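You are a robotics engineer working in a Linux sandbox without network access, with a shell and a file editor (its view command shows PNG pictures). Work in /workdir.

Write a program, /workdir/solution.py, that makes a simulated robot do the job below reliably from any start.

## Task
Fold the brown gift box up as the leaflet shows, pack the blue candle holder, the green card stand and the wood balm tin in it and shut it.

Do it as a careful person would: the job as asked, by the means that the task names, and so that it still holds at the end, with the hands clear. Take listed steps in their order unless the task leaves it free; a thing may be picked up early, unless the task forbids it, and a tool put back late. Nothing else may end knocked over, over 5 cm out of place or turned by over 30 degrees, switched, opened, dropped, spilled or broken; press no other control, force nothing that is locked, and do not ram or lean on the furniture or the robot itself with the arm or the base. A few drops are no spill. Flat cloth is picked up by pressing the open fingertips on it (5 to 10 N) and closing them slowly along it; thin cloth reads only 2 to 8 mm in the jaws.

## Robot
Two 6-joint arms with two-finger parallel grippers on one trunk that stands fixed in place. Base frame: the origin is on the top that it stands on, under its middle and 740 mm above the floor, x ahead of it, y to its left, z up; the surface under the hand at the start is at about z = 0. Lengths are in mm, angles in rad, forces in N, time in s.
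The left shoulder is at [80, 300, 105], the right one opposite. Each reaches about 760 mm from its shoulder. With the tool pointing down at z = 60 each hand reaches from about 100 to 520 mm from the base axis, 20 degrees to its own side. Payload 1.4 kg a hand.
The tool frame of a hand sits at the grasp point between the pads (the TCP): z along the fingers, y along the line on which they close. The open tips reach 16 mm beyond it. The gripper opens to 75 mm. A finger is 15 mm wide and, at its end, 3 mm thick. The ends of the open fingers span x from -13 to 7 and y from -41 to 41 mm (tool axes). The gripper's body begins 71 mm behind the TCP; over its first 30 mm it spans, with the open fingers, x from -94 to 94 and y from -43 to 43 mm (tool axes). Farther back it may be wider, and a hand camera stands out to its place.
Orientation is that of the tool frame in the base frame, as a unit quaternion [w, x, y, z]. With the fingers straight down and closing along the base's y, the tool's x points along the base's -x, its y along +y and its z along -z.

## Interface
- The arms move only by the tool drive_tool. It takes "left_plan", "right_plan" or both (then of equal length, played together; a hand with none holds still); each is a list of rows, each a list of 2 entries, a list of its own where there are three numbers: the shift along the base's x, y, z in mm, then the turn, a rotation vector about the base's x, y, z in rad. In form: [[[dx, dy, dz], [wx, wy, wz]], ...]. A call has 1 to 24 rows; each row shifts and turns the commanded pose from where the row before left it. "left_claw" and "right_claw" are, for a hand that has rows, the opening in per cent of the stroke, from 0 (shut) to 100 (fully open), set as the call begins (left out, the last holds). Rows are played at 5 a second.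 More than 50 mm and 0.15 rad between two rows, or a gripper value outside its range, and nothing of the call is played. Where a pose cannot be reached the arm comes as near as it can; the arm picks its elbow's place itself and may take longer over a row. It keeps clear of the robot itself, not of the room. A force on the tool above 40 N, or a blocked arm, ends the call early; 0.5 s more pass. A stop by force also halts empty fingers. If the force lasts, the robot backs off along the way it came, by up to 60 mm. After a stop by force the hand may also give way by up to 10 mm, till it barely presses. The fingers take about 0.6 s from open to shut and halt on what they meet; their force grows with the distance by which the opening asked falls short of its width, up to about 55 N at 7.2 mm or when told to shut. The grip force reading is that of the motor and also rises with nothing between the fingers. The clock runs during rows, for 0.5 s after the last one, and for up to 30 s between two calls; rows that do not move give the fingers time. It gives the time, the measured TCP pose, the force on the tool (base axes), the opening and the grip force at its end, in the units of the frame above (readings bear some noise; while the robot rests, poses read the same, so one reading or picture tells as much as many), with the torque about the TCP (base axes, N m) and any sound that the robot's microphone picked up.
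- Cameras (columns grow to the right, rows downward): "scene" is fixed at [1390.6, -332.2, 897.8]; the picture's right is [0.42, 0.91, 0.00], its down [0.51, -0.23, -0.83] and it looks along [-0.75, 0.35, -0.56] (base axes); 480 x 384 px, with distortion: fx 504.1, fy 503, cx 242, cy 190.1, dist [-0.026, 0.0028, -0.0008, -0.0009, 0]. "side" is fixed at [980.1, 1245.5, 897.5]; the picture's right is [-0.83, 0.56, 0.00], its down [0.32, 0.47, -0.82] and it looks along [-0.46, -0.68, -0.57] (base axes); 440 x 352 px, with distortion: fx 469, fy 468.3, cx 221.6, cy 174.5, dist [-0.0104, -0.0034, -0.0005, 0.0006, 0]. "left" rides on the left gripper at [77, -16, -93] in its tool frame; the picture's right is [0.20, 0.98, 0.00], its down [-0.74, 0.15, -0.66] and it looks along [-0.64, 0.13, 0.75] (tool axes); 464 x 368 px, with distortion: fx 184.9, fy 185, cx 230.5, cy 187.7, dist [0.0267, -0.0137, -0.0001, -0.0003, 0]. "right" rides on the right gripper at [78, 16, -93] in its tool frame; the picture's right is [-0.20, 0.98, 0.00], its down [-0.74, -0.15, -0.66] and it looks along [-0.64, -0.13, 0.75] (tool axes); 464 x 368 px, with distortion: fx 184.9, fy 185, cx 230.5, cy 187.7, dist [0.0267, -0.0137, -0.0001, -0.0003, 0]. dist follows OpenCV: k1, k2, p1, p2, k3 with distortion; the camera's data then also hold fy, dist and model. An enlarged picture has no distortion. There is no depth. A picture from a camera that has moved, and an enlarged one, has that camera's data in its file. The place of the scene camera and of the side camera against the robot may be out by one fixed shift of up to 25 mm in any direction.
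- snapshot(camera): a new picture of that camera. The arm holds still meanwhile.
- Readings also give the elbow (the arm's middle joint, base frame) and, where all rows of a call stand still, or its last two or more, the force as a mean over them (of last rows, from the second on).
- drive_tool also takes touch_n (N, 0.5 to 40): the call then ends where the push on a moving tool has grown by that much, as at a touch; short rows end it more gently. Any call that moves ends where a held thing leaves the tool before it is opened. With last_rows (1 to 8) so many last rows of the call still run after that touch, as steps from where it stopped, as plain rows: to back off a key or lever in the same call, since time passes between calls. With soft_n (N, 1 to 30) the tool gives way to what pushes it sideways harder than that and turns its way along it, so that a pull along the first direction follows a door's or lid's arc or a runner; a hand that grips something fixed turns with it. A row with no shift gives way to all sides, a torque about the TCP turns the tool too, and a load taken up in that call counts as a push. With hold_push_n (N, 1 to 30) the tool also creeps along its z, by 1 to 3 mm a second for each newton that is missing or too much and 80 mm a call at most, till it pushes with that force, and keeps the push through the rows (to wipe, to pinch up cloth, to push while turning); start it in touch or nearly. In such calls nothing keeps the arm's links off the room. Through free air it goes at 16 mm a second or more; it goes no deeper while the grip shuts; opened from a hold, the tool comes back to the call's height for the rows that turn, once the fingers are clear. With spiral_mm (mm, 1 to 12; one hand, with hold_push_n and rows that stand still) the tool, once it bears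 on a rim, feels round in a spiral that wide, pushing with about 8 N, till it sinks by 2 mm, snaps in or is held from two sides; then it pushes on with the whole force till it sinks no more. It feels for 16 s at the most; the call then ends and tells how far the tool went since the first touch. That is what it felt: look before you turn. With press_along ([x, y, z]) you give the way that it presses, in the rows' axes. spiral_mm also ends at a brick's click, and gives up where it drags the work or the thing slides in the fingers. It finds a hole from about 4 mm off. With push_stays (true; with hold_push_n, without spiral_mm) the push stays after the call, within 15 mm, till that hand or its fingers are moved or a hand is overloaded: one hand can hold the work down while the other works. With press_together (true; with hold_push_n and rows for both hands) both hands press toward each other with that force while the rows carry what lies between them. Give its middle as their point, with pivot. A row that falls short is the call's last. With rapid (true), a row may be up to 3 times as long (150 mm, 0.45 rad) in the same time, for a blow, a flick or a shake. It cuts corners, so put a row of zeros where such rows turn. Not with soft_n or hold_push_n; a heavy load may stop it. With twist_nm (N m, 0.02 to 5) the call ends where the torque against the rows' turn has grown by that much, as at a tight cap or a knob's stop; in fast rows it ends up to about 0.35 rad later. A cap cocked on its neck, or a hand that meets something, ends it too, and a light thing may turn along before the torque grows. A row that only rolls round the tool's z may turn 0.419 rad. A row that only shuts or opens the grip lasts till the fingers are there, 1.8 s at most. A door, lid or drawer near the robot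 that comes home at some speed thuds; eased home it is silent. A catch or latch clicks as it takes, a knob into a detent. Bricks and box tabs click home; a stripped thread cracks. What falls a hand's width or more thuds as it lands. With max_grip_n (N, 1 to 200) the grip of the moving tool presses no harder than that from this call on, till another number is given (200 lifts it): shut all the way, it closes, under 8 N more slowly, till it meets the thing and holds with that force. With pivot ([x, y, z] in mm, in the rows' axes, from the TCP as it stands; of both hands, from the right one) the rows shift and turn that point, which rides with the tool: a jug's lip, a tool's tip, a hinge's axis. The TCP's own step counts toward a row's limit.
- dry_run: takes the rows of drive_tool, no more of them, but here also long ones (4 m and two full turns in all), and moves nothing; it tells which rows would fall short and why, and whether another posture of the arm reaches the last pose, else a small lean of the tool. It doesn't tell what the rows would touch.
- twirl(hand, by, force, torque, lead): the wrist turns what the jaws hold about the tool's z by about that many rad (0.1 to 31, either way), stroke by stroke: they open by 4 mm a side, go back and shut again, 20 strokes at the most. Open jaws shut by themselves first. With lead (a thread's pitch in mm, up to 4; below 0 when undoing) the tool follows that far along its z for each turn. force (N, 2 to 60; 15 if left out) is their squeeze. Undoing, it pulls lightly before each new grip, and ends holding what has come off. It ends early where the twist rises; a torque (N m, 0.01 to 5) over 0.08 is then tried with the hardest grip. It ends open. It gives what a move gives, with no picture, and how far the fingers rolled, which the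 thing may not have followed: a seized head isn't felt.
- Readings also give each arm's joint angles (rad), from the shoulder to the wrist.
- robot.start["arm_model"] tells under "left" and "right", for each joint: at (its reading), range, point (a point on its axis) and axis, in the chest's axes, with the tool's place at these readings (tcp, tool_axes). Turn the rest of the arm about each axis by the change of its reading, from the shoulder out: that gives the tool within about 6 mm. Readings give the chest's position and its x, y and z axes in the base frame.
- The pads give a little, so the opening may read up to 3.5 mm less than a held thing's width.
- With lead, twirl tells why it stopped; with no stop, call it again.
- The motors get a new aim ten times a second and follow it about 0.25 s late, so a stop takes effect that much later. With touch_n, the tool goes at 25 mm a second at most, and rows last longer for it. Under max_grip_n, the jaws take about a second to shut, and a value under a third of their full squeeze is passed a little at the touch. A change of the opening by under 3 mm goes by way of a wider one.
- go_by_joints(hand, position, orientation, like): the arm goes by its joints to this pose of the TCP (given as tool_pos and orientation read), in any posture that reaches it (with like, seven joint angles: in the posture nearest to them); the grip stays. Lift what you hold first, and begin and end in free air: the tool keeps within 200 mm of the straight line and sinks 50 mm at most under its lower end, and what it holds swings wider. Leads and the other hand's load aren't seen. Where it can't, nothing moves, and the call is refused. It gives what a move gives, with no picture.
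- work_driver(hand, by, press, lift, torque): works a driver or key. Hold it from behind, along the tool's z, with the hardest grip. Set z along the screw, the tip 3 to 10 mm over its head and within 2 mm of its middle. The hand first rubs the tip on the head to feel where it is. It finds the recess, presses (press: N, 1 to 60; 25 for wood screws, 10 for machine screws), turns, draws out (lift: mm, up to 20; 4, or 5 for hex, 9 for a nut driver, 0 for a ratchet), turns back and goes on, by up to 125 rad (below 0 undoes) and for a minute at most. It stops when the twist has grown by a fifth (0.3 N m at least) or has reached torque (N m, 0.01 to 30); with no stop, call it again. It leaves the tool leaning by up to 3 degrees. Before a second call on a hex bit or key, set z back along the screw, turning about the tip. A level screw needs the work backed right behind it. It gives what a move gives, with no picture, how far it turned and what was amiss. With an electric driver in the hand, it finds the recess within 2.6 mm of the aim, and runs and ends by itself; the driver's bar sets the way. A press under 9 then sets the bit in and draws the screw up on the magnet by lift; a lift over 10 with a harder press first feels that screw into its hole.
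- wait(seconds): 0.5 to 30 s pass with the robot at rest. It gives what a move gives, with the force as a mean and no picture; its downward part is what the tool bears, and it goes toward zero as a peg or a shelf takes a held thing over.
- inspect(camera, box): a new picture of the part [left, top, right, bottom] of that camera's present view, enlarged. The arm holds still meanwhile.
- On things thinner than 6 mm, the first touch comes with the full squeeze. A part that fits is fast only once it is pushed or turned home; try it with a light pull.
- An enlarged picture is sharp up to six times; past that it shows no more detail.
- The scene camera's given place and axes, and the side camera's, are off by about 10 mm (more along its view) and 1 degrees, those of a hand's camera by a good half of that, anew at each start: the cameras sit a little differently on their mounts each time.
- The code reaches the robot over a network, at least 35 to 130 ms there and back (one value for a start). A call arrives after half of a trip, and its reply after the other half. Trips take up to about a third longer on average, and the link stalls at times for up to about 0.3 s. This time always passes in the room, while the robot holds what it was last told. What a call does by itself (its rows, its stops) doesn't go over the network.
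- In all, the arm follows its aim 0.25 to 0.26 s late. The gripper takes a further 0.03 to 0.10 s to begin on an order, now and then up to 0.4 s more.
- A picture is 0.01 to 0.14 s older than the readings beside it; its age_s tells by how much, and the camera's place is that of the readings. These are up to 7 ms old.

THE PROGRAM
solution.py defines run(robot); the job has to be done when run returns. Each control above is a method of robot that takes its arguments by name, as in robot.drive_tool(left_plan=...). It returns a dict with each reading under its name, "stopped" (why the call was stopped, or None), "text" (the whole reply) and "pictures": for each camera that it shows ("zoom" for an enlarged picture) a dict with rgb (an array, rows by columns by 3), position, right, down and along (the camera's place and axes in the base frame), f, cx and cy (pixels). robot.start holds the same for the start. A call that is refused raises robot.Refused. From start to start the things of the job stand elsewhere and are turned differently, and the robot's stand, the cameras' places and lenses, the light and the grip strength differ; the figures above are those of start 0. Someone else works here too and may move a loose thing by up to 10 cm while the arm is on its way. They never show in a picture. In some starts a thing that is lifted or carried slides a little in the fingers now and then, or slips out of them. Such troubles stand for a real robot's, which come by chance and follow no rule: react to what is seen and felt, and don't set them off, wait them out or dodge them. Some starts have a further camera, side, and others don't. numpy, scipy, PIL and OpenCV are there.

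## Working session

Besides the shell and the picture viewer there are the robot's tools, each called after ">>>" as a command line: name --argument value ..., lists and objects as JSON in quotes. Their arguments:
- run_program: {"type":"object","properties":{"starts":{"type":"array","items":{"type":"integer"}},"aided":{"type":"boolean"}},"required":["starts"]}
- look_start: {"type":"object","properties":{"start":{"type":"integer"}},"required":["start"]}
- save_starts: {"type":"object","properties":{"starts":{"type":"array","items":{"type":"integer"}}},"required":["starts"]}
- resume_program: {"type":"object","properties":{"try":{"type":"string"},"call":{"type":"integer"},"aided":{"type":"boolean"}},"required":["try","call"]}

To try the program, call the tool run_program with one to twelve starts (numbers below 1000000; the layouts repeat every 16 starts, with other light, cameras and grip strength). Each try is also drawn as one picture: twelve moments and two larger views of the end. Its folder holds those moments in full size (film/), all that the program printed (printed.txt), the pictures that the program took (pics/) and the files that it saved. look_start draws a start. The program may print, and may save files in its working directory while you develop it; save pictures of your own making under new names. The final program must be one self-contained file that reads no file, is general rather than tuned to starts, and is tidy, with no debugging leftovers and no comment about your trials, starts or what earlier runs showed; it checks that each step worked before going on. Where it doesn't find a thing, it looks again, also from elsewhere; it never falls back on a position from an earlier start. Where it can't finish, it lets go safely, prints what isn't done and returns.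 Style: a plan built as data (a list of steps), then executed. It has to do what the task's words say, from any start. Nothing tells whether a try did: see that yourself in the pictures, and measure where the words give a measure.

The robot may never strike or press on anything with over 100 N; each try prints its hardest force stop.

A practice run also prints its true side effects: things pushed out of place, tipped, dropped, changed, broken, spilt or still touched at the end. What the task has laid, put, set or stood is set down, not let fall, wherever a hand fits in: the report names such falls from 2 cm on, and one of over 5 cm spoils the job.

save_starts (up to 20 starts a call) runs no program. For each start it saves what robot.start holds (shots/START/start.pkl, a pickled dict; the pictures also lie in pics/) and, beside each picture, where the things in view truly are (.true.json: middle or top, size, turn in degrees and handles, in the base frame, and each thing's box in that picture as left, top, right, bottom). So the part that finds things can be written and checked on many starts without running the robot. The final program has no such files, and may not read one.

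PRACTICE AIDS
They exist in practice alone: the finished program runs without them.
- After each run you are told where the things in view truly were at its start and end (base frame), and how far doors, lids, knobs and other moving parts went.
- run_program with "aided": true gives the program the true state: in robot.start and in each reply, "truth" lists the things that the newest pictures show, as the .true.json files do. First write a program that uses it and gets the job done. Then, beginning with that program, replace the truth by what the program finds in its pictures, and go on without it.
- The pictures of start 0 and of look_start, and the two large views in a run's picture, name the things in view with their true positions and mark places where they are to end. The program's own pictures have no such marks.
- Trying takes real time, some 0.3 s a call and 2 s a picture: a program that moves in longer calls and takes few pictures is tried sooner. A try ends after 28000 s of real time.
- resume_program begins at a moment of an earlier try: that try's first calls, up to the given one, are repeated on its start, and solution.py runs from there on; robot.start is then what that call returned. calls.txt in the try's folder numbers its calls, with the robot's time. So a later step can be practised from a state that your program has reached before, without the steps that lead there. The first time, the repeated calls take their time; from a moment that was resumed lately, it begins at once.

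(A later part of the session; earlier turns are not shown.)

```bash
cd /workdir && cat src/10_base.py src/20_carton.py
```

```text
"""Folds the gift box, packs the candle holder, the card stand and the balm tin, and shuts it.

Lengths are in mm, forces in N, fold angles in degrees and joint angles in rad.
Poses are 4 x 4 matrices.
"""
import re
from collections import namedtuple
from contextlib import suppress

import cv2
import numpy as np
from scipy.optimize import least_squares
from scipy.spatial.transform import Rotation

X, Y, Z = np.eye(3)
LEFT, RIGHT = "left", "right"


class Trouble(Exception):
    """A step did not work."""


# ---------------------------------------------------------------- geometry

def sin(degrees):
    return np.sin(np.radians(degrees))


def cos(degrees):
    return np.cos(np.radians(degrees))


def bearing(vector):
    return np.degrees(np.arctan2(vector[1], vector[0]))


def wrapped(degrees, period=360):
    return (degrees + period / 2) % period - period / 2


def stages(start, end, step):
    """Values from just after start up to end, at most a step apart."""
    return np.linspace(start, end, int(abs(end - start) / step) + 2)[1:]


def unit(vector):
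    vector = np.asarray(vector, float)
    return vector / (np.linalg.norm(vector, axis=-1, keepdims=True) + 1e-12)


def cross(a, b):
    a, b = np.asarray(a), np.asarray(b)
    return a[..., [1, 2, 0]] * b[..., [2, 0, 1]] - a[..., [2, 0, 1]] * b[..., [1, 2, 0]]


def pose(position=(0, 0, 0), axes=np.eye(3)):
    result = np.eye(4)
    result[:3, :3], result[:3, 3] = axes, position
    return result


def shift(x=0, y=0, z=0):
    return pose((x, y, z))


def turn(axis, degrees, point=(0, 0, 0)):
    """The rotation about a line through a point."""
    x, y, z = axis
    skew = np.array([[0, -z, y], [z, 0, -x], [-y, x, 0]])
    angle = np.radians(degrees)
    axes = np.eye(3) + np.sin(angle) * skew + (1 - np.cos(angle)) * skew @ skew
    return pose(point - axes @ point, axes)


def twist(six):
    return pose(six[:3], Rotation.from_rotvec(six[3:]).as_matrix())


def untwist(frame):
    return np.r_[frame[:3, 3], Rotation.from_matrix(frame[:3, :3]).as_rotvec()]


def inverse(frame):
    return pose(-frame[:3, :3].T @ frame[:3, 3], frame[:3, :3].T)


def carry(frame, points):
    return np.asarray(points, float) @ frame[:3, :3].T + frame[:3, 3]


def difference(start, end):
    """Shift and rotation vector, in the outer axes, that lead from one pose to another."""
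    return untwist(pose(end[:3, 3] - start[:3, 3], end[:3, :3] @ start[:3, :3].T))


def advance(frame, six):
    return pose(frame[:3, 3] + six[:3], twist(six)[:3, :3] @ frame[:3, :3])


def squared_up(columns):
    return Rotation.from_matrix(np.array(columns, float).T).as_matrix()


def on_table(x, y, heading):
    return shift(x, y) @ turn(Z, heading)


DOWN = turn(Y, 180)


# ---------------------------------------------------------------- arms

JOINTS = [0, 1, 3, 4, 5, 6]
STIFFNESS = np.array([200, 200, 200, 16, 14, 12])  # N m per rad
WRIST_PLAY = 0.0042  # rad to either side
WRIST_ROOM = 0.06  # rad kept off the end of the wrist's pitch
STRETCHED = 2.55  # rad of the elbow, past which the arm is too nearly straight
TIP = 16  # from the TCP to the fingertips
OPEN = 75
# Spread of what the readings hide: joint offsets, the arm's mount and the camera's mount.
ERROR_SPREAD = np.r_[0.008, 0.012, 0.008, [0.035] * 3, [4] * 3, [0.011] * 3, [4] * 3, [0.007] * 3]


class Arm:
    """Kinematics of one arm, with the errors that its readings do not show."""

    def __init__(self, start, side):
        model, chest = start["arm_model"][side], np.array(start["chest position"])
        self.side = side
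        self.home = np.array(model["at"])[JOINTS]
        self.limits = np.array(model["range"])[JOINTS]
        self.points = np.array(model["point"])[JOINTS] + chest
        self.axes = unit(np.array(model["axis"])[JOINTS])
        self.tool = pose(np.array(model["tcp"]) + chest, squared_up(model["tool_axes"]))
        self.errors = np.zeros(len(ERROR_SPREAD))
        self.take(start)
        self.aim = self.joints
        self.mount = inverse(self.forward(self.joints)) @ View(start["pictures"][side]).frame

    def take(self, reply):
        w, *xyz = reply[self.side + "_orientation"]
        tool = pose(reply[self.side + "_tool_pos"], Rotation.from_quat([*xyz, w]).as_matrix())
        self.joints = self.solve(tool, np.array(reply[self.side + "_joint angles"])[JOINTS])
        self.opening = reply[self.side + "_opening"]
        self.force = np.array(reply[self.side + "_contact_force"])

    def chain(self, joints):
        """The tool's pose, and a point on and the direction of each joint's axis."""
        frame, points, axes = np.eye(4), [], []
        for point, axis, angle in zip(self.points, self.axes, np.degrees(joints - self.home)):
            points.append(carry(frame, point))
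            axes.append(frame[:3, :3] @ axis)
            frame = frame @ turn(axis, angle, point)
        return frame @ self.tool, np.array(points), np.array(axes)

    def forward(self, joints):
        return self.chain(joints)[0]

    def solve(self, target, joints):
        for _ in range(60):
            tool, points, axes = self.chain(joints)
            miss = difference(tool, target) * [1, 1, 1, 200, 200, 200]
            if np.linalg.norm(miss) < 0.03:
                break
            slope = np.hstack([cross(axes, tool[:3, 3] - points), 200 * axes])
            step = np.linalg.solve(slope @ slope.T + 20 * np.eye(6), slope @ miss)
            joints = joints + step * min(1, 0.4 / np.abs(step).max())
        return joints

    def room(self, target):
        """By how many degrees the joints stay off their ends with the tool at a pose."""
        joints = self.solve(inverse(self.stand) @ target, self.home)
        miss = np.linalg.norm(difference(self.stand @ self.forward(joints), target)[:3])
        joints = joints - self.errors[:6]
        return np.degrees(np.minimum(joints - self.limits[:, 0], self.limits[:, 1] - joints).min()) - 20 * miss

    def held(self, position, out=0, aside=0, roll=0):
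        """The tool pointing down, leant away from the shoulder and aside, and rolled."""
        return (pose(position) @ turn(Z, bearing(position - self.points[0])) @ turn(Y, -out) @ turn(X, aside)
                @ turn(Z, roll) @ DOWN)

    def hidden(self, joints):
        """How far the links stand from what the motors read: offsets, and play taken up by weight."""
        tool, points, axes = self.chain(joints)
        weight_at = 0.37 * points[5] + 0.63 * carry(tool, (-44, 0, -90))
        levers = (cross(weight_at - points[3:5], -Z) * axes[3:5]).sum(1)
        return self.errors[:6] + np.r_[0, 0, 0, WRIST_PLAY * np.tanh(levers / 5), 0]

    @property
    def stand(self):
        return pose(self.points[0]) @ twist(self.errors[6:12]) @ pose(-self.points[0])

    def true_tool(self, joints=None):
        joints = self.joints if joints is None else joints
        return self.stand @ self.forward(joints + self.hidden(joints))

    def true_camera(self, joints):
        return self.true_tool(joints) @ self.mount @ twist(self.errors[12:])

    def order(self, target, near, force=(0, 0, 0)):
        """The motor angles at which the tool truly stands at a pose while its tips exert a force.

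        Where the arm does not bend or stretch that far, the tool leans about its tips.
        """
        target = inverse(self.stand) @ target
        for _ in range(25):
            joints = self.solve(target, near)
            tool, points, axes = self.chain(joints)
            excess = joints[3] + max(0, -self.errors[3]) + WRIST_ROOM - self.limits[3, 1]
            if joints[2] > STRETCHED and joints[3] > 0.5:
                excess = max(excess, 0.06)
            if excess < 0.003:
                break
            target = turn(axes[3], -np.degrees(min(0.1, 0.6 * excess)), carry(target, TIP * Z)) @ target
        torques = cross(axes, carry(tool, TIP * Z) - points) @ np.asarray(force) / 1000
        motors = joints - self.hidden(joints)
        low, high = self.limits.T + [[0.01], [-0.01]]
        if np.linalg.norm(difference(tool, target)[:3]) > 8 or np.abs(motors - np.clip(motors, low, high)).max() > 0.15:
            raise Trouble(f"the {self.side} hand does not reach there")
        return np.clip(motors + torques / STIFFNESS, low, high)


# ---------------------------------------------------------------- the carton

CARD = 3.0  # thickness


def both_halves(half):
    return half + [(u, -v) for u, v in reversed(half)]


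def list_panels():
    """name: (parent, point on the crease, direction away from it, outline) on the flat blank.

    The origin is the middle of the floor; x leads to the front wall and y to the side marked +.
    """
    panels = {
        "floor": (None, (0, 0), (1, 0), both_halves([(81.5, 86.5), (-81.5, 86.5)])),
        "front": ("floor", (81.5, 0), (1, 0), both_halves([(130.7, 88.2), (81.5, 88.2)])),
        "top": ("front", (130.7, 0), (1, 0), both_halves([(137.4, 84), (130.7, 84)])),
        "inner": ("top", (137.4, 0), (1, 0),
                  both_halves([(184, 30), (187, 32), (187, 64), (184, 66), (184, 81.3), (137.4, 84)])),
        "back": ("floor", (-81.5, 0), (-1, 0), both_halves([(-81.5, 86.6), (-131, 86.6)])),
        "lid": ("back", (-131, 0), (-1, 0), both_halves([(-131, 82.3), (-282.5, 82.3)])),
        "flap": ("lid", (-282.5, 0), (-1, 0), both_halves([(-282.5, 77), (-322.8, 65.5)])),
    }
    paired = {
        "side": ("floor", (0, 86.5), (0, 1), [(78.4, 86.5), (78.4, 135.8), (-78.4, 135.8), (-78.4, 86.5)]),
        "front ear": ("side", (78.4, 86.5), (1, 0),
                      [(78.4, 90), (137.7, 90), (137.7, 124), (118, 133.7), (78.4, 133.7)]),
        "back ear": ("side", (-78.4, 86.5), (-1, 0),
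                     [(-78.4, 133.7), (-114.5, 133.7), (-134, 123.7), (-134, 90), (-78.4, 90)]),
        "wing": ("lid", (-206, 82.3), (0, 1),
                 [(-137, 82.3), (-138.6, 90.5), (-144, 99), (-153, 107), (-165.5, 115.5), (-181.4, 123),
                  (-260, 123), (-275.5, 82.3)]),
    }
    for mark, sign in (("+", 1), ("-", -1)):
        for name, (parent, (u, v), (du, dv), outline) in paired.items():
            panels[name + mark] = (parent + mark if parent in paired else parent, (u, sign * v),
                                   (du, sign * dv), [(a, sign * b) for a, b in outline][::sign])
    return panels


PANELS = list_panels()
NAMES = list(PANELS)
SLOTS = [[(72.6, v - 18.5), (72.6, v + 18.5), (77.3, v + 18.5), (77.3, v - 18.5)] for v in (48, -48)]


def depth(name):
    """How far a panel reaches out from its crease."""
    _, point, outward, outline = PANELS[name]
    return ((np.array(outline) - point) @ outward).max()


class Blank:
    """The flat blank: which panel lies where, and points along its cut edges."""

    def __init__(self):
        self.map = np.full((1400, 1400), -1, np.int16)
        outlines = [(i, panel[3]) for i, panel in enumerate(PANELS.values())]
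        for index, outline in outlines + [(-1, slot) for slot in SLOTS]:
            cv2.fillPoly(self.map, [np.round(2 * np.array(outline) + 700).astype(np.int32)], index)
        samples = []
        for index, outline in outlines + [(0, slot) for slot in SLOTS]:
            for a, b in zip(np.array(outline, float), np.roll(outline, -1, 0)):
                count = int(np.linalg.norm(b - a) / 4)
                samples += [(index, *(a + (b - a) * (k + 0.5) / count), CARD, *unit(b - a), 0) for k in range(count)]
        samples = np.array(samples)
        samples = samples[self.panel_at(samples[:, 1:4] + cross(samples[:, 4:], Z)) < 0]
        self.owner, self.points, self.along = samples[:, 0].astype(int), samples[:, 1:4], samples[:, 4:]
        self.outward = cross(self.along, Z)

    def panel_at(self, points):
        cells = np.clip(np.round(2 * points[..., :2] + 700), 0, 1399).astype(int)
        return self.map[cells[..., 1], cells[..., 0]]


BLANK = Blank()


class Carton:
    """Where the carton lies and how far each crease is folded."""

    def __init__(self, place, folds=None):
        self.place = np.array(place, float)
        self.folds = dict(folds or dict.fromkeys(PANELS, 0.0))

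    @property
    def frame(self):
        return on_table(*self.place)

    def at(self, u, v, z):
        return carry(self.frame, (u, v, z))

    def way(self, u, v, z):
        return self.frame[:3, :3] @ (u, v, z)

    def folded(self, folds):
        return Carton(self.place, {**self.folds, **folds})

    def panel(self, name, angle=None):
        """Takes points of the flat blank to where this panel has them."""
        parent, point, outward, _ = PANELS[name]
        if parent is None:
            return self.frame
        angle = self.folds[name] if angle is None else angle
        return self.panel(parent) @ turn(cross([*outward, 0], Z), angle, np.array([*point, CARD / 2]))

    def crease(self, name, angle=None):
        """A panel's own frame: origin on its crease, x out along it, z off its inner face."""
        _, point, outward, _ = PANELS[name]
        return self.panel(name, angle) @ shift(*point, CARD / 2) @ turn(Z, bearing(outward))

    def panels(self):
        return np.array([self.panel(name) for name in PANELS])

    def hides(self, eye, points, owner):
        """Which of the points another panel than their own hides from the eye."""
        hidden = np.zeros(len(points), bool)
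        for index, frame in enumerate(self.panels()):
            start, ends = carry(inverse(frame), eye), carry(inverse(frame), points)
            for face in (0, CARD):
                part = (start[2] - face) / (start[2] - ends[:, 2] + 1e-9)
                met = BLANK.panel_at(start + part[:, None] * (ends - start)) == index
                hidden |= met & (part > 0) & (part < 0.995) & (owner != index)
        return hidden
```

```bash
cd /workdir && cat src/30_see.py src/32_match.py src/40_move.py src/50_look.py
```

```text
# ---------------------------------------------------------------- seeing

class View:
    """A picture with its camera."""

    def __init__(self, picture):
        self.rgb = np.asarray(picture["rgb"], np.float32)
        self.frame = pose(picture["position"],
                          squared_up([picture["right"], picture["down"], picture["along"]]))
        self.focal = np.array([picture["f"], picture.get("fy", picture["f"])])
        self.centre = np.array([picture["cx"], picture["cy"]])
        self.lens = np.array(picture.get("dist", np.zeros(5)))

    def pixels(self, points, frame=None):
        local = carry(inverse(self.frame if frame is None else frame), points)
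        x, y = np.moveaxis(local[..., :2] / np.maximum(local[..., 2:], 1), -1, 0)
        k1, k2, p1, p2, k3 = self.lens
        rr = np.minimum(x * x + y * y, 3)
        xy = np.clip(x * y, -3, 3)
        gain = 1 + k1 * rr + k2 * rr ** 2 + k3 * rr ** 3
        return np.stack([x * gain + 2 * p1 * xy + p2 * (rr + 2 * np.minimum(x * x, 3)),
                         y * gain + 2 * p2 * xy + p1 * (rr + 2 * np.minimum(y * y, 3))], -1) * self.focal + self.centre


def sample(image, pixels):
    pixels = pixels.astype(np.float32)
    return cv2.remap(image, pixels[..., 0], pixels[..., 1], cv2.INTER_LINEAR, borderValue=0)


def blur(image, width):
    return cv2.GaussianBlur(image.astype(np.float32), (0, 0), width)


class HandView(View):
    """A hand camera's picture, its colours balanced on the grey gripper at its lower edge."""

    def __init__(self, picture, arm):
        super().__init__(picture)
        self.arm = arm
        self.joints = arm.solve(self.frame @ inverse(arm.mount), arm.joints)
        rows, columns = self.rgb.shape[:2]
        grey = self.rgb[int(0.82 * rows):, int(0.35 * columns):int(0.65 * columns)].mean((0, 1))
        self.log = np.log(blur(self.rgb * grey.mean() / grey, 0.6) + 8)
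        red, green, blue = np.moveaxis(self.log, 2, 0)
        self.hue = green - 0.6 * red - 0.4 * blue  # higher on card than on wood
        self.tone = green + 2.5 * self.hue
        self.warm = blur(red - blue, 1.2) > 0.25
        robot = (~self.warm & (green < np.log(130))).astype(np.uint8)
        robot = cv2.morphologyEx(robot, cv2.MORPH_OPEN, np.ones((4, 4)))
        robot[[0, -1]] = robot[:, [0, -1]] = 1
        self.clear = 1 - cv2.dilate(robot, np.ones((9, 9))).astype(np.float32)

    @property
    def camera(self):
        return self.arm.true_camera(self.joints)


def search_blank(views):
    """The rough place of the flat blank: where its shape covers the most card colour."""
    cell, size = 5, 280
    grid = np.stack([*np.meshgrid(*[(np.arange(size) - size / 2) * cell] * 2), np.zeros((size, size))], -1)
    middle = np.mean([view.frame[:3, 3] for view in views], 0) * [1, 1, 0]
    votes = np.zeros((size, size), np.float32)
    for view in views:
        hue = blur(view.hue, 2)
        wood, card = np.percentile(hue[view.warm], [12, 88])
        vote = np.where(view.warm, np.clip(2 * (hue - wood) / (card - wood) - 1, -1, 1), -1) * view.clear
        votes += sample(vote.astype(np.float32), view.pixels(grid + middle, view.camera))
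    patch, found = grid[70:-69, 70:-69], []
    for heading in range(-180, 180, 3):
        shape = (BLANK.panel_at(carry(turn(Z, -heading), patch)) >= 0).astype(np.float32)
        _, score, _, (column, row) = cv2.minMaxLoc(cv2.matchTemplate(votes, shape, cv2.TM_CCORR))
        found.append((score, *(grid[row + 70, column + 70] + middle)[:2], heading))
    return Carton(max(found)[1:])


class Match:
    """Fits the carton's cut edges to a picture.

    The unknowns are the camera's error, the carton's place and the named folds; each is given
    with its spread.
    """

    def __init__(self, view, carton, camera=(1, 0.004), place=(0.01, 0.01), folds=None):
        self.view, self.guess, self.names, self.start = view, carton, list(folds or {}), view.camera
        self.spread = np.r_[[camera[0]] * 3, [camera[1]] * 3, place[0], place, list((folds or {}).values())]
        self.random = np.random.default_rng(0)
        state, self.share, self.count = np.zeros(len(self.spread)), 0.0, 0
        for reach, scatter in ((36, 1.0), (14, 0.35), (4, 0), (2.5, 0), (2, 0)):
            owner, slope, offsets, strength = self.profiles(state, reach)
            if len(owner) < 20:
                break
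            if scatter:
                state = state + self.search(state, slope, offsets, strength, scatter)
            else:
                state = state + self.refine(state, slope, offsets, strength, owner)
        self.camera, self.carton = self.scene(state)

    def scene(self, state):
        change = state * self.spread
        carton = Carton(self.guess.place + change[6:9], self.guess.folds)
        for name, angle in zip(self.names, change[9:]):
            carton.folds[name] += angle
        return advance(self.start, change[:6]), carton

    def profiles(self, state, reach):
        """For each edge point in sight: how it moves with the unknowns, and the contrast across it."""
        camera, carton = self.scene(state)
        frames, owner = carton.panels(), BLANK.owner

        def placed(points, panels=frames):
            return np.einsum("nij,nj->ni", panels[owner, :3, :3], points) + panels[owner, :3, 3]

        eye = np.array([carry(inverse(frame), camera[:3, 3]) for frame in frames])[owner]
        flat = BLANK.points - CARD * Z * (eye[:, 2:] < CARD / 2)
        pixels = self.view.pixels(placed(flat), camera)
        along = unit(self.view.pixels(placed(flat + BLANK.along), camera) - pixels)
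        across = along[:, ::-1] * [1, -1]
        beyond = self.view.pixels(placed(flat + BLANK.outward), camera) - pixels
        across *= np.sign((beyond * across).sum(1, keepdims=True))
        slope = []
        for nudge in np.eye(len(state)) * 0.01:
            other_camera, other = self.scene(state + nudge)
            slope.append(((self.view.pixels(placed(flat, other.panels()), other_camera) - pixels) * across).sum(1))
        seen = (sample(self.view.clear, pixels[None])[0] > 0.5) & ~carton.hides(camera[:3, 3], placed(flat), owner)
        offsets = np.arange(-reach - 1, reach + 1.01, 0.5)
        line = pixels[:, None] + offsets[:, None] * across[:, None]
        tone = sum(sample(self.view.tone, line + k * along[:, None]) for k in (-1.5, 0, 1.5)) / 3
        strength = (tone[:, :-4] - tone[:, 4:]) * sample(self.view.clear, line)[:, 2:-2]
        darker_beyond = (placed(flat)[:, 2] < 5) & (eye[:, 2] > 0) | ((unit(eye - flat) * BLANK.outward).sum(1) > 0.4)
        strength = np.where(darker_beyond[:, None], strength, np.abs(strength))
        return owner[seen], 100 * np.array(slope).T[seen], offsets[2:-2], strength[seen]

    def search(self, state, slope, offsets, strength, scatter):
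        """A coarse step, by drawing guesses closer and closer round the best ones."""
        gain = np.clip((strength - 0.04) / 0.1, 0, 1).astype(np.float32)
        mean, spread = np.zeros(len(state)), scatter ** 2 * np.eye(len(state))
        for width in np.geomspace(offsets[-1] / 3, 2, 7):
            soft = cv2.GaussianBlur(cv2.dilate(gain, np.ones((1, int(width) | 1))), (0, 1), width)
            soft[:, [0, -1]] = 0
            steps = self.random.multivariate_normal(mean, spread, 1500)
            cells = np.clip(2 * (steps @ slope.T - offsets[0]) + 0.5, 0, len(offsets) - 1).astype(int)
            scores = soft[np.arange(len(soft)), cells].sum(1) - 0.5 * ((state + steps) ** 2).sum(1)
            best = steps[np.argsort(scores)[-60:]]
            mean, spread = best.mean(0), 1.5 * np.cov(best.T)
        return mean

    def refine(self, state, slope, offsets, strength, owner):
        """A robust least-squares step toward the nearest edges."""
        rows = np.arange(len(strength))
        peak = np.clip(strength.argmax(1), 1, len(offsets) - 2)
        before, top, after = (strength[rows, peak + k] for k in (-1, 0, 1))
        found = (top > 0.05) & (top >= np.maximum(before, after))
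        wanted = offsets[peak] + np.clip(0.25 * (before - after) / np.minimum(before - 2 * top + after, -1e-6), -1, 1)
        step = np.zeros(len(state))
        for _ in range(6):
            weights = 2 * found / (1 + (3 * (slope @ step - wanted) / offsets[-1]) ** 2) ** 2
            self.information = slope.T @ (slope * weights[:, None]) + np.eye(len(state))
            step = np.linalg.solve(self.information, slope.T @ (weights * wanted) - state)
        fits = found & (np.abs(slope @ step - wanted) < 1)
        self.share, self.count = fits.mean(), fits.sum()
        self.support = {name: (fits[owner == i].sum(), (owner == i).sum()) for i, name in enumerate(PANELS)}
        return step

    @property
    def covariance(self):
        return np.linalg.inv(self.information) * np.outer(self.spread, self.spread)


def calibrate(arms, matches, carton):
    """Finds the arms' hidden errors and the blank's place from many views of the blank."""
    seen = [(match.view, inverse(match.carton.frame) @ match.camera,
             np.linalg.inv(np.linalg.cholesky(4 * match.covariance[:6, :6] + np.diag([0.25] * 3 + [2e-6] * 3))))
            for match in matches]

    def misfit(unknowns):
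        for arm, errors in zip(arms, unknowns[3:].reshape(len(arms), -1)):
            arm.errors = errors * ERROR_SPREAD
        frame = on_table(*unknowns[:3])
        misses = [scale @ difference(frame @ camera, view.camera) for view, camera, scale in seen]
        return np.r_[np.concatenate([miss / (1 + miss @ miss / 30) ** 0.25 for miss in misses]), unknowns[3:]]

    start = np.r_[carton.place, np.concatenate([arm.errors / ERROR_SPREAD for arm in arms])]
    best = least_squares(misfit, start, method="lm", x_scale="jac", ftol=1e-3).x
    misfit(best)
    return Carton(best[:3])


# ---------------------------------------------------------------- moving

PARKED = {LEFT: ((420, 480, 160), 20), RIGHT: ((330, -280, 170), 25)}


class Hands:
    """Moves the two arms to true poses."""

    def __init__(self, robot):
        self.robot = robot
        self.arms = {side: Arm(robot.start, side) for side in (LEFT, RIGHT)}
        self.goals = {side: arm.true_tool() for side, arm in self.arms.items()}
        self.clicks = 0

    def call(self, control, **arguments):
        try:
            reply = getattr(self.robot, control)(**arguments)
        except self.robot.Refused as refusal:
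            raise Trouble(f"the robot refused a move: {refusal}") from refusal
        for arm in self.arms.values():
            arm.take(reply)
        self.clicks += "".join(re.findall("heard:.*", reply["text"])).count("click")
        return reply

    def wait(self, seconds=0.5):
        self.call("wait", seconds=seconds)

    def drive(self, paths, claws, options):
        plans = {side + "_claw": min(100.0, 100 * opening / OPEN)
                 for side, opening in claws.items() if opening is not None}
        for side, path in paths.items():
            tools = [self.arms[side].forward(joints) for joints in [self.arms[side].aim] + path]
            plans[side + "_plan"] = [difference(a, b).reshape(2, 3).tolist() for a, b in zip(tools, tools[1:])]
        reply = self.call("drive_tool", **plans, **options)
        for side, path in paths.items():
            self.arms[side].aim = path[-1]
        return reply

    def play(self, paths, claws=None, carrying=False, **options):
        """Plays lists of motor angles, a row each. Card that leaves a hand that is not carrying it is no trouble."""
        count = max(map(len, paths.values()))
        paths = {side: path + path[-1:] * (count - len(path)) for side, path in paths.items()}
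        for first in range(0, count, 24):
            reply = self.drive({side: path[first:first + 24] for side, path in paths.items()}, claws or {}, options)
            stop = reply["stopped"] or "".join(re.findall(".*out of reach", reply["text"]))
            if not stop:
                continue
            played = first + max([int(row) - 1 for row in re.findall(r"row (\d+)", stop)] + [0])
            rests = {side: paths.get(side, [])[played:] or [arm.aim] for side, arm in self.arms.items()}
            for side in self.arms if reply["stopped"] else paths:
                self.arms[side].aim = self.arms[side].joints
            if carrying or "held thing" not in stop:
                self.goals = {side: arm.true_tool() for side, arm in self.arms.items()}
                raise Trouble(stop)
            self.play({side: self.rows(side, self.arms[side].aim, rest[0], 40) + rest[1:]
                       for side, rest in rests.items()}, claws, **options)
            return

    def rows(self, side, start, end, pace):
        """Motor angles from one posture to another, in rows of at most so many mm."""
        arm, count = self.arms[side], 1
        while True:
            path = [start + (end - start) * i / count for i in range(count + 1)]
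            tools = [arm.forward(joints) for joints in path]
            steps = np.array([difference(a, b) for a, b in zip(tools, tools[1:])]).reshape(-1, 2, 3)
            excess = (np.linalg.norm(steps, axis=2) / [pace, 0.145]).max()
            if excess <= 1:
                return path[1:]
            count = int(count * excess) + 1

    def route(self, side, targets, force=(0, 0, 0), pace=35):
        """Rows along straight lines through poses, each alone or paired with the force to exert there."""
        arm, path, last = self.arms[side], [self.arms[side].aim], self.goals[side]
        for target in targets:
            target, push = target if isinstance(target, tuple) else (target, force)
            step = difference(last, target)
            count = int(max(np.linalg.norm(step[:3]) / (0.9 * pace), np.linalg.norm(step[3:]) / 0.13)) + 1
            for i in range(1, count + 1):
                path += self.rows(side, path[-1], arm.order(advance(last, step * i / count), path[-1], push), pace)
            last = target
        self.goals[side] = last
        return path[1:]

    def move(self, side, *targets, claw=None, force=(0, 0, 0), pace=35, **options):
        self.play({side: self.route(side, targets, force, pace)}, {side: claw}, **options)

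    def swing(self, side, target, claw=None):
        """Goes to a pose by the joints."""
        arm = self.arms[side]
        path = self.rows(side, arm.aim, arm.order(target, arm.home), 45)
        self.goals[side] = target
        self.play({side: path}, {side: claw}, max_grip_n=200)

    def claw(self, side, opening, force=200):
        self.play({side: [self.arms[side].aim] * (2 if opening else 5)}, {side: opening}, max_grip_n=force)

    def grasp(self, side, what, least, most, force=200):
        """Shuts the jaws and checks by their opening that they hold the thing."""
        self.claw(side, 0, force)
        if not least <= self.arms[side].opening <= most:
            raise Trouble(f"the {side} hand missed the {what}")

    def settle(self, side):
        """Nudges the joints of a free hand over the last bit, on which their friction has stopped them."""
        arm = self.arms[side]
        self.play({side: [arm.aim + np.clip(arm.aim - arm.joints, -0.025, 0.025)] * 3 + [arm.aim]})

    def park(self, side):
        parked = self.arms[side].held(*PARKED[side])
        if np.abs(self.goals[side] - parked).max() > 1:
            self.rise(side, 110)
            self.swing(side, parked, OPEN)
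            self.align(side)

    def rise(self, side, height):
        if self.goals[side][2, 3] < height - 1:
            self.move(side, shift(z=height - self.goals[side][2, 3]) @ self.goals[side])

    def let_go(self, side):
        """Frees a hand from whatever it touches, as far as it can."""
        arm = self.arms[side]
        with suppress(Trouble):
            self.move(side, shift(z=6) @ arm.true_tool())
            self.move(side, shift(z=6) @ self.goals[side], claw=(arm.opening + 22) * (arm.opening > 1), max_grip_n=200)
            self.move(side, self.goals[side] @ shift(z=-50), pace=15)
        with suppress(Trouble):
            self.rise(side, 110)

    def align(self, side):
        """Rows are relative and their sum drifts near the joints' ends; this sets the aim anew, in free air."""
        arm = self.arms[side]
        tool = arm.forward(arm.aim)
        self.call("go_by_joints", hand=side, position=tool[:3, 3].tolist(), like=np.insert(arm.aim, 2, 0).tolist(),
                  orientation=np.roll(Rotation.from_matrix(tool[:3, :3]).as_quat(), 1).tolist())


# ---------------------------------------------------------------- looking

# Postures (position, lean out, lean aside, roll) that show the work area and bend every joint differently.
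SURVEY = {
    LEFT: [((460, 370, 170), 25, -40, -90), ((410, 300, 130), 0, 20, -115), ((300, 220, 130), 10, 40, -105),
           ((340, 210, 110), 30, 0, -40), ((450, 240, 140), 15, 25, 5), ((470, 270, 140), 15, 5, -5),
           ((330, 380, 110), 30, -35, 50), ((340, 240, 120), 15, -45, 100), ((400, 180, 90), -5, -15, 110),
           ((350, 310, 100), 30, 15, 50), ((460, 130, 150), 25, 40, 85), ((380, 280, 110), 55, 0, 110)],
    RIGHT: [((310, 130, 180), 50, 35, 90), ((540, 120, 170), 50, 35, 90), ((290, 190, 160), 30, 30, 75),
            ((380, 140, 120), 20, -5, 80), ((280, 170, 90), 20, -30, 65), ((350, 190, 100), 35, -25, 60),
            ((440, 120, 120), 50, 45, -90), ((320, 80, 170), 30, 35, -110), ((320, 100, 160), 15, 10, -110),
            ((370, 200, 200), 45, -25, -105), ((320, 120, 140), 65, -10, -95), ((320, 90, 150), 75, 40, -110)],
}
# Pairs of postures (lean out, lean aside, roll) from which the left hand looks; the later ones are second looks.
LOOKOUTS = [[(12, -8, -70), (12, 12, 70)], [(8, -18, -40), (8, 22, 40)], [(14, 10, -95), (14, -8, 95)]]


class Watcher:
    """Keeps track of the carton."""

    def __init__(self, robot):
        self.hands = Hands(robot)
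        self.carton = None

    def picture(self, side):
        self.hands.wait()
        return HandView(self.hands.robot.snapshot(camera=side)["pictures"][side], self.hands.arms[side])

    def survey(self):
        """Finds the flat blank, and learns from it where the hands truly are."""
        hands, views = self.hands, []
        for side, postures in SURVEY.items():
            for posture in postures:
                hands.swing(side, hands.arms[side].held(*posture), OPEN)
                views.append(self.picture(side))
            hands.park(side)
        self.carton = self.learn(views)

    def learn(self, views):
        carton = search_blank(views)
        return calibrate(list(self.hands.arms.values()), [Match(v, carton, camera=(12, .04)) for v in views], carton)

    def lookout(self, target, distance, posture):
        """The left tool where its camera sees a point well clear of the fingers."""
        arm = self.hands.arms[LEFT]
        tool = arm.held(target, *posture)
        return pose(target - carry(tool @ arm.mount @ turn(X, 20), distance * Z)) @ tool

    def look(self, *names):
        """Measures the carton anew, the named panels above all."""
        hands, views = self.hands, []
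        middles = [self.carton.crease(name)[:3, 3] for name in names or ["floor"]]
        target = (self.carton.at(-20, 0, 40) + np.mean(middles, 0)) / 2
        tools = [self.lookout(target, 260, posture) for posture in LOOKOUTS[0]]
        for tool in sorted(tools, key=lambda tool: np.linalg.norm(difference(hands.goals[LEFT], tool)[3:])):
            hands.swing(LEFT, tool, OPEN)
            if not views:
                hands.align(LEFT)
            views.append(self.picture(LEFT))
        self.carton = self.fit(views, names)
```

```bash
cd /workdir && cat src/60_fold.py
```

```text
# ---------------------------------------------------------------- folding

# Places (x, y, heading) where the hands reach each part of the work, and ways there that clear the tray and the leaflet.
FRONT_PLACE = (368, 325, -103)
TO_FRONT_PLACE = [(428, 255, 0), (550, 250, -15), (560, 270, -30), (545, 305, -45), (510, 320, -60),
                  (420, 320, -90), FRONT_PLACE]
LID_PLACE = (240, 228, -145)
TO_LID_PLACE = [(330, 240, -120), LID_PLACE]
INSIDE, GRIP = 5, 18
RAISING_PLACE = (235, 222, -177)
PACKING_PLACE = (320, 218, -172)


def tips(crease, angle, out, off=0, roll=90, pitch=0):
    """The tool in line with a panel folded by an angle, its tips so far out from the crease."""
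    return (crease @ turn(Y, 90 - angle) @ shift(off, 0, out) @ turn(X, pitch) @ turn(Z, roll)
            @ shift(z=TIP) @ DOWN)


def pointing(position, along, edge, corner=0):
    """The tool with its tips at a point, its fingers along one direction and their straight edge toward another."""
    across = unit(cross(along, edge))
    return pose(position, np.array([cross(across, unit(along)), across, unit(along)]).T) @ shift(-corner, 0, -TIP)


def on_hem(front, top, inner, out):
    """The u and z of a point on the outer face of the inner wall."""
    hem = Carton((0, 0, 0)).folded({"front": front, "top": top, "inner": inner})
    return carry(hem.crease("inner"), (out, 0, -CARD / 2))[::2]


class Folder(Watcher):
    """Folds the blank up. Card springs back, so each crease is bent well past where it is to stay."""

    pinned = None

    def easiest(self, choices, poses):
        """The first choice whose poses the left arm reaches with ease, or else the best one."""
        return max(choices, key=lambda choice: min(13, *map(self.hands.arms[LEFT].room, poses(*choice))))

    def crease(self, name, alongs, lean=55):
        """Pinches a flap between its crease and its edge, and leans it over."""
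        hands, rest, down, inside = self.hands, max(0, self.carton.folds[name]), (0, 0, -18), INSIDE
        span = depth(name) * cos(rest) + inside
        crease = self.carton.crease(name, 0) @ shift(-inside, 0, CARD / 2)
        along, roll = self.easiest([(a, r) for a in alongs for r in (90, -90)], lambda a, r: [
            tips(crease @ shift(y=a), angle, 0, span / 2, r) for angle in (87, 90 + lean)])

        def at(angle, opening, out=0):
            return tips(crease @ shift(y=along), 90 + angle, out, opening / 2, roll)

        hands.swing(LEFT, at(-2.5, span + 7, 66), span + 7)
        hands.move(LEFT, at(-2.5, span + 7, 5), pace=20)
        hands.settle(LEFT)
        hands.move(LEFT, at(-2.5, span + 7), force=down, pace=4)
        hands.move(LEFT, *[at(-2.5, span - 1)] * 3, force=down, claw=0, max_grip_n=GRIP)
        hands.move(LEFT, *[at(angle, span - 2) for angle in stages(0, 25, 4)], force=down)
        back = 25
        if rest > 20 or hands.arms[LEFT].opening > depth(name) - 14:
            hands.move(LEFT, *[at(angle, span - 2) for angle in stages(25, lean, 5)], force=down)
            self.carton.folds[name] = 30 if rest < 25 else 70
            back = max(0, 0.57 * (rest + lean - 12) - rest)
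            hands.move(LEFT, *[at(angle, span - 2) for angle in stages(lean, back, 7)], force=down)
        hands.move(LEFT, at(back, span, 2))
        hands.move(LEFT, at(back, span, 4), claw=span + 14, max_grip_n=200)
        hands.move(LEFT, at(back, span, 25), at(0, span, 66))

    def hold_wall(self, walls, places=()):
        """Takes whichever of some standing walls can best be held on the way through some places."""
        def at(name, along, roll, place=self.carton.place, out=24, off=0):
            return tips(Carton(place).crease(name) @ shift(y=along), 90, out, off, roll)

        hands = self.hands
        hold = self.easiest([(name, along, roll) for name, along in walls for roll in (90, -90)],
                            lambda *hold: [at(*hold, place) for place in (self.carton.place, *places)])
        overhang = depth(hold[0]) * cos(self.carton.folds[hold[0]])
        hands.swing(LEFT, at(*hold, out=70, off=0.7 * overhang), 34 + overhang / 2)
        hands.move(LEFT, at(*hold, off=0.7 * overhang), pace=15)
        hands.move(LEFT, at(*hold, out=25), claw=0, pace=5)
        hands.grasp(LEFT, "wall", 0.8, 13)
        hands.move(LEFT, at(*hold, out=26.5))

    def release_wall(self):
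        self.hands.move(LEFT, self.hands.goals[LEFT] @ shift(z=1.5))
        self.hands.claw(LEFT, 34)
        self.hands.move(LEFT, self.hands.goals[LEFT] @ shift(z=-45))

    def slide(self, places):
        """Slides the carton, which the left hand holds, along the table."""
        hands = self.hands
        hold, path = inverse(self.carton.frame) @ hands.goals[LEFT], []
        for start, end in zip([self.carton.place, *np.array(places)], np.array(places)):
            parts = stages(0, 1, 1 / (1e-6 + np.abs((end - start) / [14, 14, 4]).max()))
            path += [on_table(*start + part * (end - start)) @ hold for part in parts]
        try:
            hands.move(LEFT, *path, carrying=True)
        finally:
            frame = hands.goals[LEFT] @ inverse(hold)
            self.carton.place = np.array([*frame[:2, 3], bearing(frame[:, 0])])

    def away_from(self, place):
        """How far the carton is from a place; a degree counts as 2.5 mm."""
        x, y, heading = self.carton.place - place
        return np.linalg.norm([x, y, 2.5 * wrapped(heading)])

    def bring(self, way):
        """Takes the carton by a wall and slides it along what is left of a way."""
        way = way[np.argmin([self.away_from(place) for place in way]):]
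        self.carton.place[2] = way[0][2] + wrapped(self.carton.place[2] - way[0][2])
        self.unpin()
        self.hold_wall([(name, along) for name in ("side+", "side-") if self.carton.folds[name] > 45
                        for along in (0, 35, -35)], way)
        self.slide(way)
        self.release_wall()

    def from_front(self, u, v, z, tilt, opening=0, roll=-90):
        """The right tool as it comes from the front, its lower fingertip at a place on the carton."""
        return (self.carton.frame @ shift(u, v, z) @ turn(Y, tilt) @ shift(-opening / 2 - 3, 0, TIP)
                @ turn(Z, roll) @ DOWN)

    def from_above(self, u, v, z, lean=0, opening=0):
        """The left tool with its jaws along the carton, its hinder fingertip at a place on it."""
        return tips(self.carton.frame @ shift(u, v, z), 90 + lean, 0, opening / 2)

    def pin(self, v):
        """Holds the carton down at its front with the right hand."""
        hands, locked = self.hands, self.carton.folds["front"] > 75
        if self.pinned == v:
            return
        tool = self.from_front(62, 0, 52, 78) if locked else self.from_front(168, v, 3, 52)
        hands.rise(RIGHT, 80)
        hands.swing(RIGHT, shift(z=105 - tool[2, 3]) @ tool, 0)
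        hands.move(RIGHT, shift(z=7) @ tool, pace=20)
        hands.move(RIGHT, tool, force=(0, 0, -10), pace=4)
        self.pinned = v

    def unpin(self):
        self.pinned = None
        self.hands.park(RIGHT)

    def let_go(self):
        self.hands.let_go(LEFT)
        self.hands.let_go(RIGHT)
        with suppress(Trouble):
            self.hands.park(LEFT)
        with suppress(Trouble):
            self.unpin()

    def press_side(self, name):
        """Presses a side far over with the fingertips, so that it springs back to upright."""
        hands, crease = self.hands, self.carton.crease(name, 0) @ shift(y=-25 * PANELS[name][2][1])

        def on(angle, roll):
            face = crease @ turn(Y, -angle) @ shift(44, 0, -CARD / 2) @ turn(Y, angle)
            return tips(face, np.interp(angle, (110, 140), (90, 105)), 0, 3, roll)

        def pressing(angle, force):
            slant = np.interp(angle, (90, 130, 140), (-70, -15, 12))
            return on(angle, roll), crease[:3, :3] @ [sin(slant), 0, -cos(slant)] * force

        roll, = self.easiest([(90,), (-90,)], lambda r: [on(60, r), on(155, r)])
        start, force = min(55, self.carton.folds[name] - 20), 14
        self.pin(-40)
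        hands.swing(LEFT, shift(z=45) @ on(start, roll), 0)
        hands.move(LEFT, on(start, roll))
        hands.move(LEFT, *[pressing(a, max(0, a - 70) / 15) for a in stages(start, 140, 7)], pressing(146, force))
        for angle in (150, 154, 156, 157):
            force += np.clip(0.8 * (33 - np.linalg.norm(hands.arms[LEFT].force)) - 1, -4, 4)
            hands.move(LEFT, *[pressing(angle, force)] * 2)
        hands.move(LEFT, *[pressing(a, max(0, a - 90) / 20) for a in stages(157, 78, 6)], shift(z=30) @ on(70, roll))
        self.carton.folds[name] = 87

    def turn_ear(self, name, goal=166):
        """Takes an ear by its upper edge and turns it in about its crease."""
        hands, carton, side = self.hands, self.carton, PANELS[name][0]
        end, sign = PANELS[name][2][0], PANELS[side][2][1]

        def at(angle, flip, upright=91, up=0, off=0):
            ear = carton.folded({side: upright}).panel(name, angle)
            return ear @ pose([end * (118 + 6 * flip), sign * (116 + TIP + up), CARD / 2 - off],
                              squared_up([flip * end * X, flip * end * sign * Z, -sign * Y]))

        start, flip = self.easiest([(max(a, carton.folds[name]), f) for a in (-10, 0, 10, 20) for f in (-1, 1)],
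                                   lambda a, f: [at(angle, f) for angle in (a, 90, goal)])
        gap, upright = depth(name) * sin(start - carton.folds[name]), (carton.folds[side] + 90) / 2
        self.pin(50 if name == "front ear-" else -40)
        hands.swing(LEFT, at(start, flip, upright, 38, 0.7 * gap), 28 + gap)
        hands.move(LEFT, at(start, flip, upright, 0, 0.7 * gap), pace=15)
        hands.move(LEFT, at(start, flip), claw=0, pace=6)
        hands.grasp(LEFT, "ear", 0.8, 6)
        hands.move(LEFT, *[at(angle, flip) for angle in stages(start, goal, 7.3)])
        hands.move(LEFT, *[at(angle, flip) for angle in stages(goal, 95, 7.3)])
        hands.claw(LEFT, 28)
        hands.move(LEFT, at(90, flip, up=45))
        carton.folds[name] = 85

    def sweep_ear(self, name):
        """Sweeps a back ear round against its side with the fingertips."""
        hands, carton = self.hands, self.carton
        end, sign = PANELS[name][2][0], PANELS[PANELS[name][0]][2][1]
        hinge = carton.at(*PANELS[name][1], 25)

        def onward(angle):
            return carton.way(-end * sin(angle), -sign * cos(angle), 0)

        def at(angle):
            lean = np.interp(angle, (0, 90, 180), (0, 0, 14 * (sign > 0)))
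            edge = sign * onward(np.clip(angle - 90, *sorted((0, 90 * sign))))
            return pointing(hinge + 38 * onward(angle - 90) - 4.5 * onward(angle),
                            sin(lean) * onward(angle) - cos(lean) * Z, edge, 2)

        start = carton.folds[name] - 30
        self.pin(0)
        hands.swing(LEFT, shift(z=50) @ at(start), 0)
        hands.move(LEFT, at(start), pace=20)
        hands.move(LEFT, *[(at(a), onward(a) * (1.5 if a < 170 else 3)) for a in stages(start, 176, 7)])
        hands.move(LEFT, *[at(a) for a in stages(176, 72, 7)], shift(z=50) @ at(72))
        carton.folds[name] = 90

    def reach_under_front(self):
        """Lifts the carton a little, so that the right fingers can slip under the inner wall."""
        hands = self.hands
        self.pinned = None
        hands.rise(RIGHT, 70)
        hands.swing(RIGHT, self.from_front(230, -45, 75, 45), 0)
        self.hold_wall([("side+", -30)])
        hold, frame = hands.goals[LEFT], self.carton.frame
        hands.move(LEFT, frame @ turn(Y, -2.6, np.array([-280, 0, 0])) @ inverse(frame) @ hold, carrying=True)
        hands.move(RIGHT, *[self.from_front(u, -45, z, 45) for u, z in ((230, 45), (200, 7), (170, 5))], pace=12)
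        hands.move(LEFT, shift(z=1.5) @ hold)
        self.release_wall()

    def roll_front(self):
        """Raises the front wall and rolls the inner wall over the front ears."""
        hands = self.hands

        def pushing(front, top, inner, tilt, way, force):
            u, z = on_hem(front, top, inner, 28)
            return (self.from_front(u + 3 * cos(tilt), -45, z - 3 * sin(tilt), tilt),
                    self.carton.way(-sin(way), 0, cos(way)) * force)

        def on_ears(z, roll):
            ends = [carry(self.carton.crease(ear), (46, 0, 0)) for ear in ("back ear+", "back ear-")]
            middle = np.mean(ends, 0)
            return tips(on_table(*middle[:2], bearing(ends[0] - ends[1]) - 90), 90, z, 0, roll) @ shift(2)

        self.reach_under_front()
        self.look("front")
        hands.swing(LEFT, self.from_above(-30, 0, 70, 20), 0)
        hands.move(LEFT, self.from_above(-30, 0, 9, 20))
        hands.move(LEFT, self.from_above(-30, 0, 4, 20), force=self.carton.way(2, 0, -22), pace=4)
        hands.move(RIGHT, *[pushing(angle, 7, 7, 50, angle + 14, 1.5) for angle in stages(0, 88, 10)], pace=12)
        hands.move(RIGHT, pushing(91, 22, 12, 55, 140, 4), pushing(91, 42, 10, 55, 165, 4), pace=8)

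        # Pressing on the back ears holds the sides upright, so that the front ears lie low.
        roll, = self.easiest([(0,), (180,)], lambda r: [on_ears(40, r)])
        hands.move(LEFT, self.from_above(-30, 0, 9, 20), self.from_above(-30, 0, 75, 20))
        hands.swing(LEFT, on_ears(75, roll), OPEN)
        hands.move(LEFT, on_ears(50, roll))
        hands.move(LEFT, on_ears(41, roll), force=(0, 0, -13), pace=4)
        hands.move(RIGHT, pushing(89, 18, 8, 55, 130, 2), pace=8)
        hands.move(RIGHT, pushing(90, 42, 10, 55, 165, 4), pushing(90, 60, 10, 55, 175, 5), pace=8)
        hands.move(RIGHT, pushing(89, 78, 10, 55, 180, 5), pushing(89, 85, 20, 55, 180, 6), pace=6)
        hands.move(LEFT, on_ears(75, roll))

        # The left jaws take the roll over and close on it.
        hands.swing(LEFT, self.from_above(0, 27, 85, 10, 48), 48)
        hands.move(LEFT, self.from_above(47, 27, 60, 3, 48))
        hands.move(LEFT, self.from_above(47, 27, 41, 3, 48), force=(0, 0, -6), pace=6)
        hands.move(LEFT, self.from_above(50, 27, 35, 0, 36), force=(0, 0, -6), pace=6, claw=36)
        hands.move(RIGHT, hands.goals[RIGHT] @ shift(z=-150))
        for inner in (50, 60):
            u, z = on_hem(89, 88, inner, 31)
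            hands.move(LEFT, self.from_above(u, 27, z, 0, 85 - u), claw=85 - u, force=(0, 0, -4), pace=6)
        self.carton.folds.update(front=90, top=70, inner=106)
        self.drive_tabs()
        self.unpin()

    def lock_front(self):
        self.hands.swing(LEFT, self.from_above(44, 27, 70, 0, 46), 46)
        self.hands.move(LEFT, self.from_above(44, 27, 25, 0, 46), pace=10)
        self.drive_tabs()

    def drive_tabs(self):
        """Squeezes the double wall flat and presses its tabs down into the slots."""
        hands = self.hands
        hands.move(LEFT, self.from_above(54, 27, 8, 0, 31), claw=31, force=(0, 0, -2), pace=5)
        hands.move(LEFT, self.from_above(73, 27, 8, 0, 10), claw=0, pace=4)
        hands.grasp(LEFT, "double wall", 6, 16)
        hands.move(LEFT, hands.goals[LEFT], force=(0, 0, -20), pace=3)
        hands.move(LEFT, hands.goals[LEFT])
        hands.claw(LEFT, 24)
        hands.move(LEFT, self.from_above(66, 27, 66, 0, 24))
        hands.move(LEFT, self.from_above(73, 0, 66), claw=0)
        hands.move(LEFT, self.from_above(73, 0, 56))
        for force in (15, 22):
            hands.move(LEFT, self.from_above(73, 0, 53), force=(0, 0, -force), pace=3)
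        hands.move(LEFT, self.from_above(73, 0, 75))
        self.carton.folds.update(top=93, inner=86)

    def on_wing(self, back, pitch, out=16):
        lid = self.carton.folded({"back": back, "lid": back / 20})
        return tips(lid.crease("wing-", 0) @ shift(y=10), 72, out, 0, -90, pitch)

    def hold_wing(self, pitch):
        back = self.carton.folds["back"]
        self.hands.swing(LEFT, self.on_wing(back, pitch, 66), 34)
        self.hands.move(LEFT, self.on_wing(back, pitch), pace=15)
        self.hands.grasp(LEFT, "wing", 0.8, 6)

    def raise_back(self):
        """Stands the back wall up by a wing of the lid, lets it back, and slides the box to where it is packed."""
        hands = self.hands
        self.unpin()
        self.carton.place[2] = RAISING_PLACE[2] + wrapped(self.carton.place[2] - RAISING_PLACE[2])
        self.hold_wing(15)
        self.slide([RAISING_PLACE])
        hands.move(LEFT, *[self.on_wing(a, 15) for a in stages(self.carton.folds["back"], 85, 5)], carrying=True)
        hands.move(LEFT, *[self.on_wing(a, 15) for a in stages(85, 32, 6)], carrying=True)
        self.carton.folds["back"] = 32
        self.slide([PACKING_PLACE])
        hands.claw(LEFT, 28)
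        hands.move(LEFT, self.on_wing(32, 15, 66))
```

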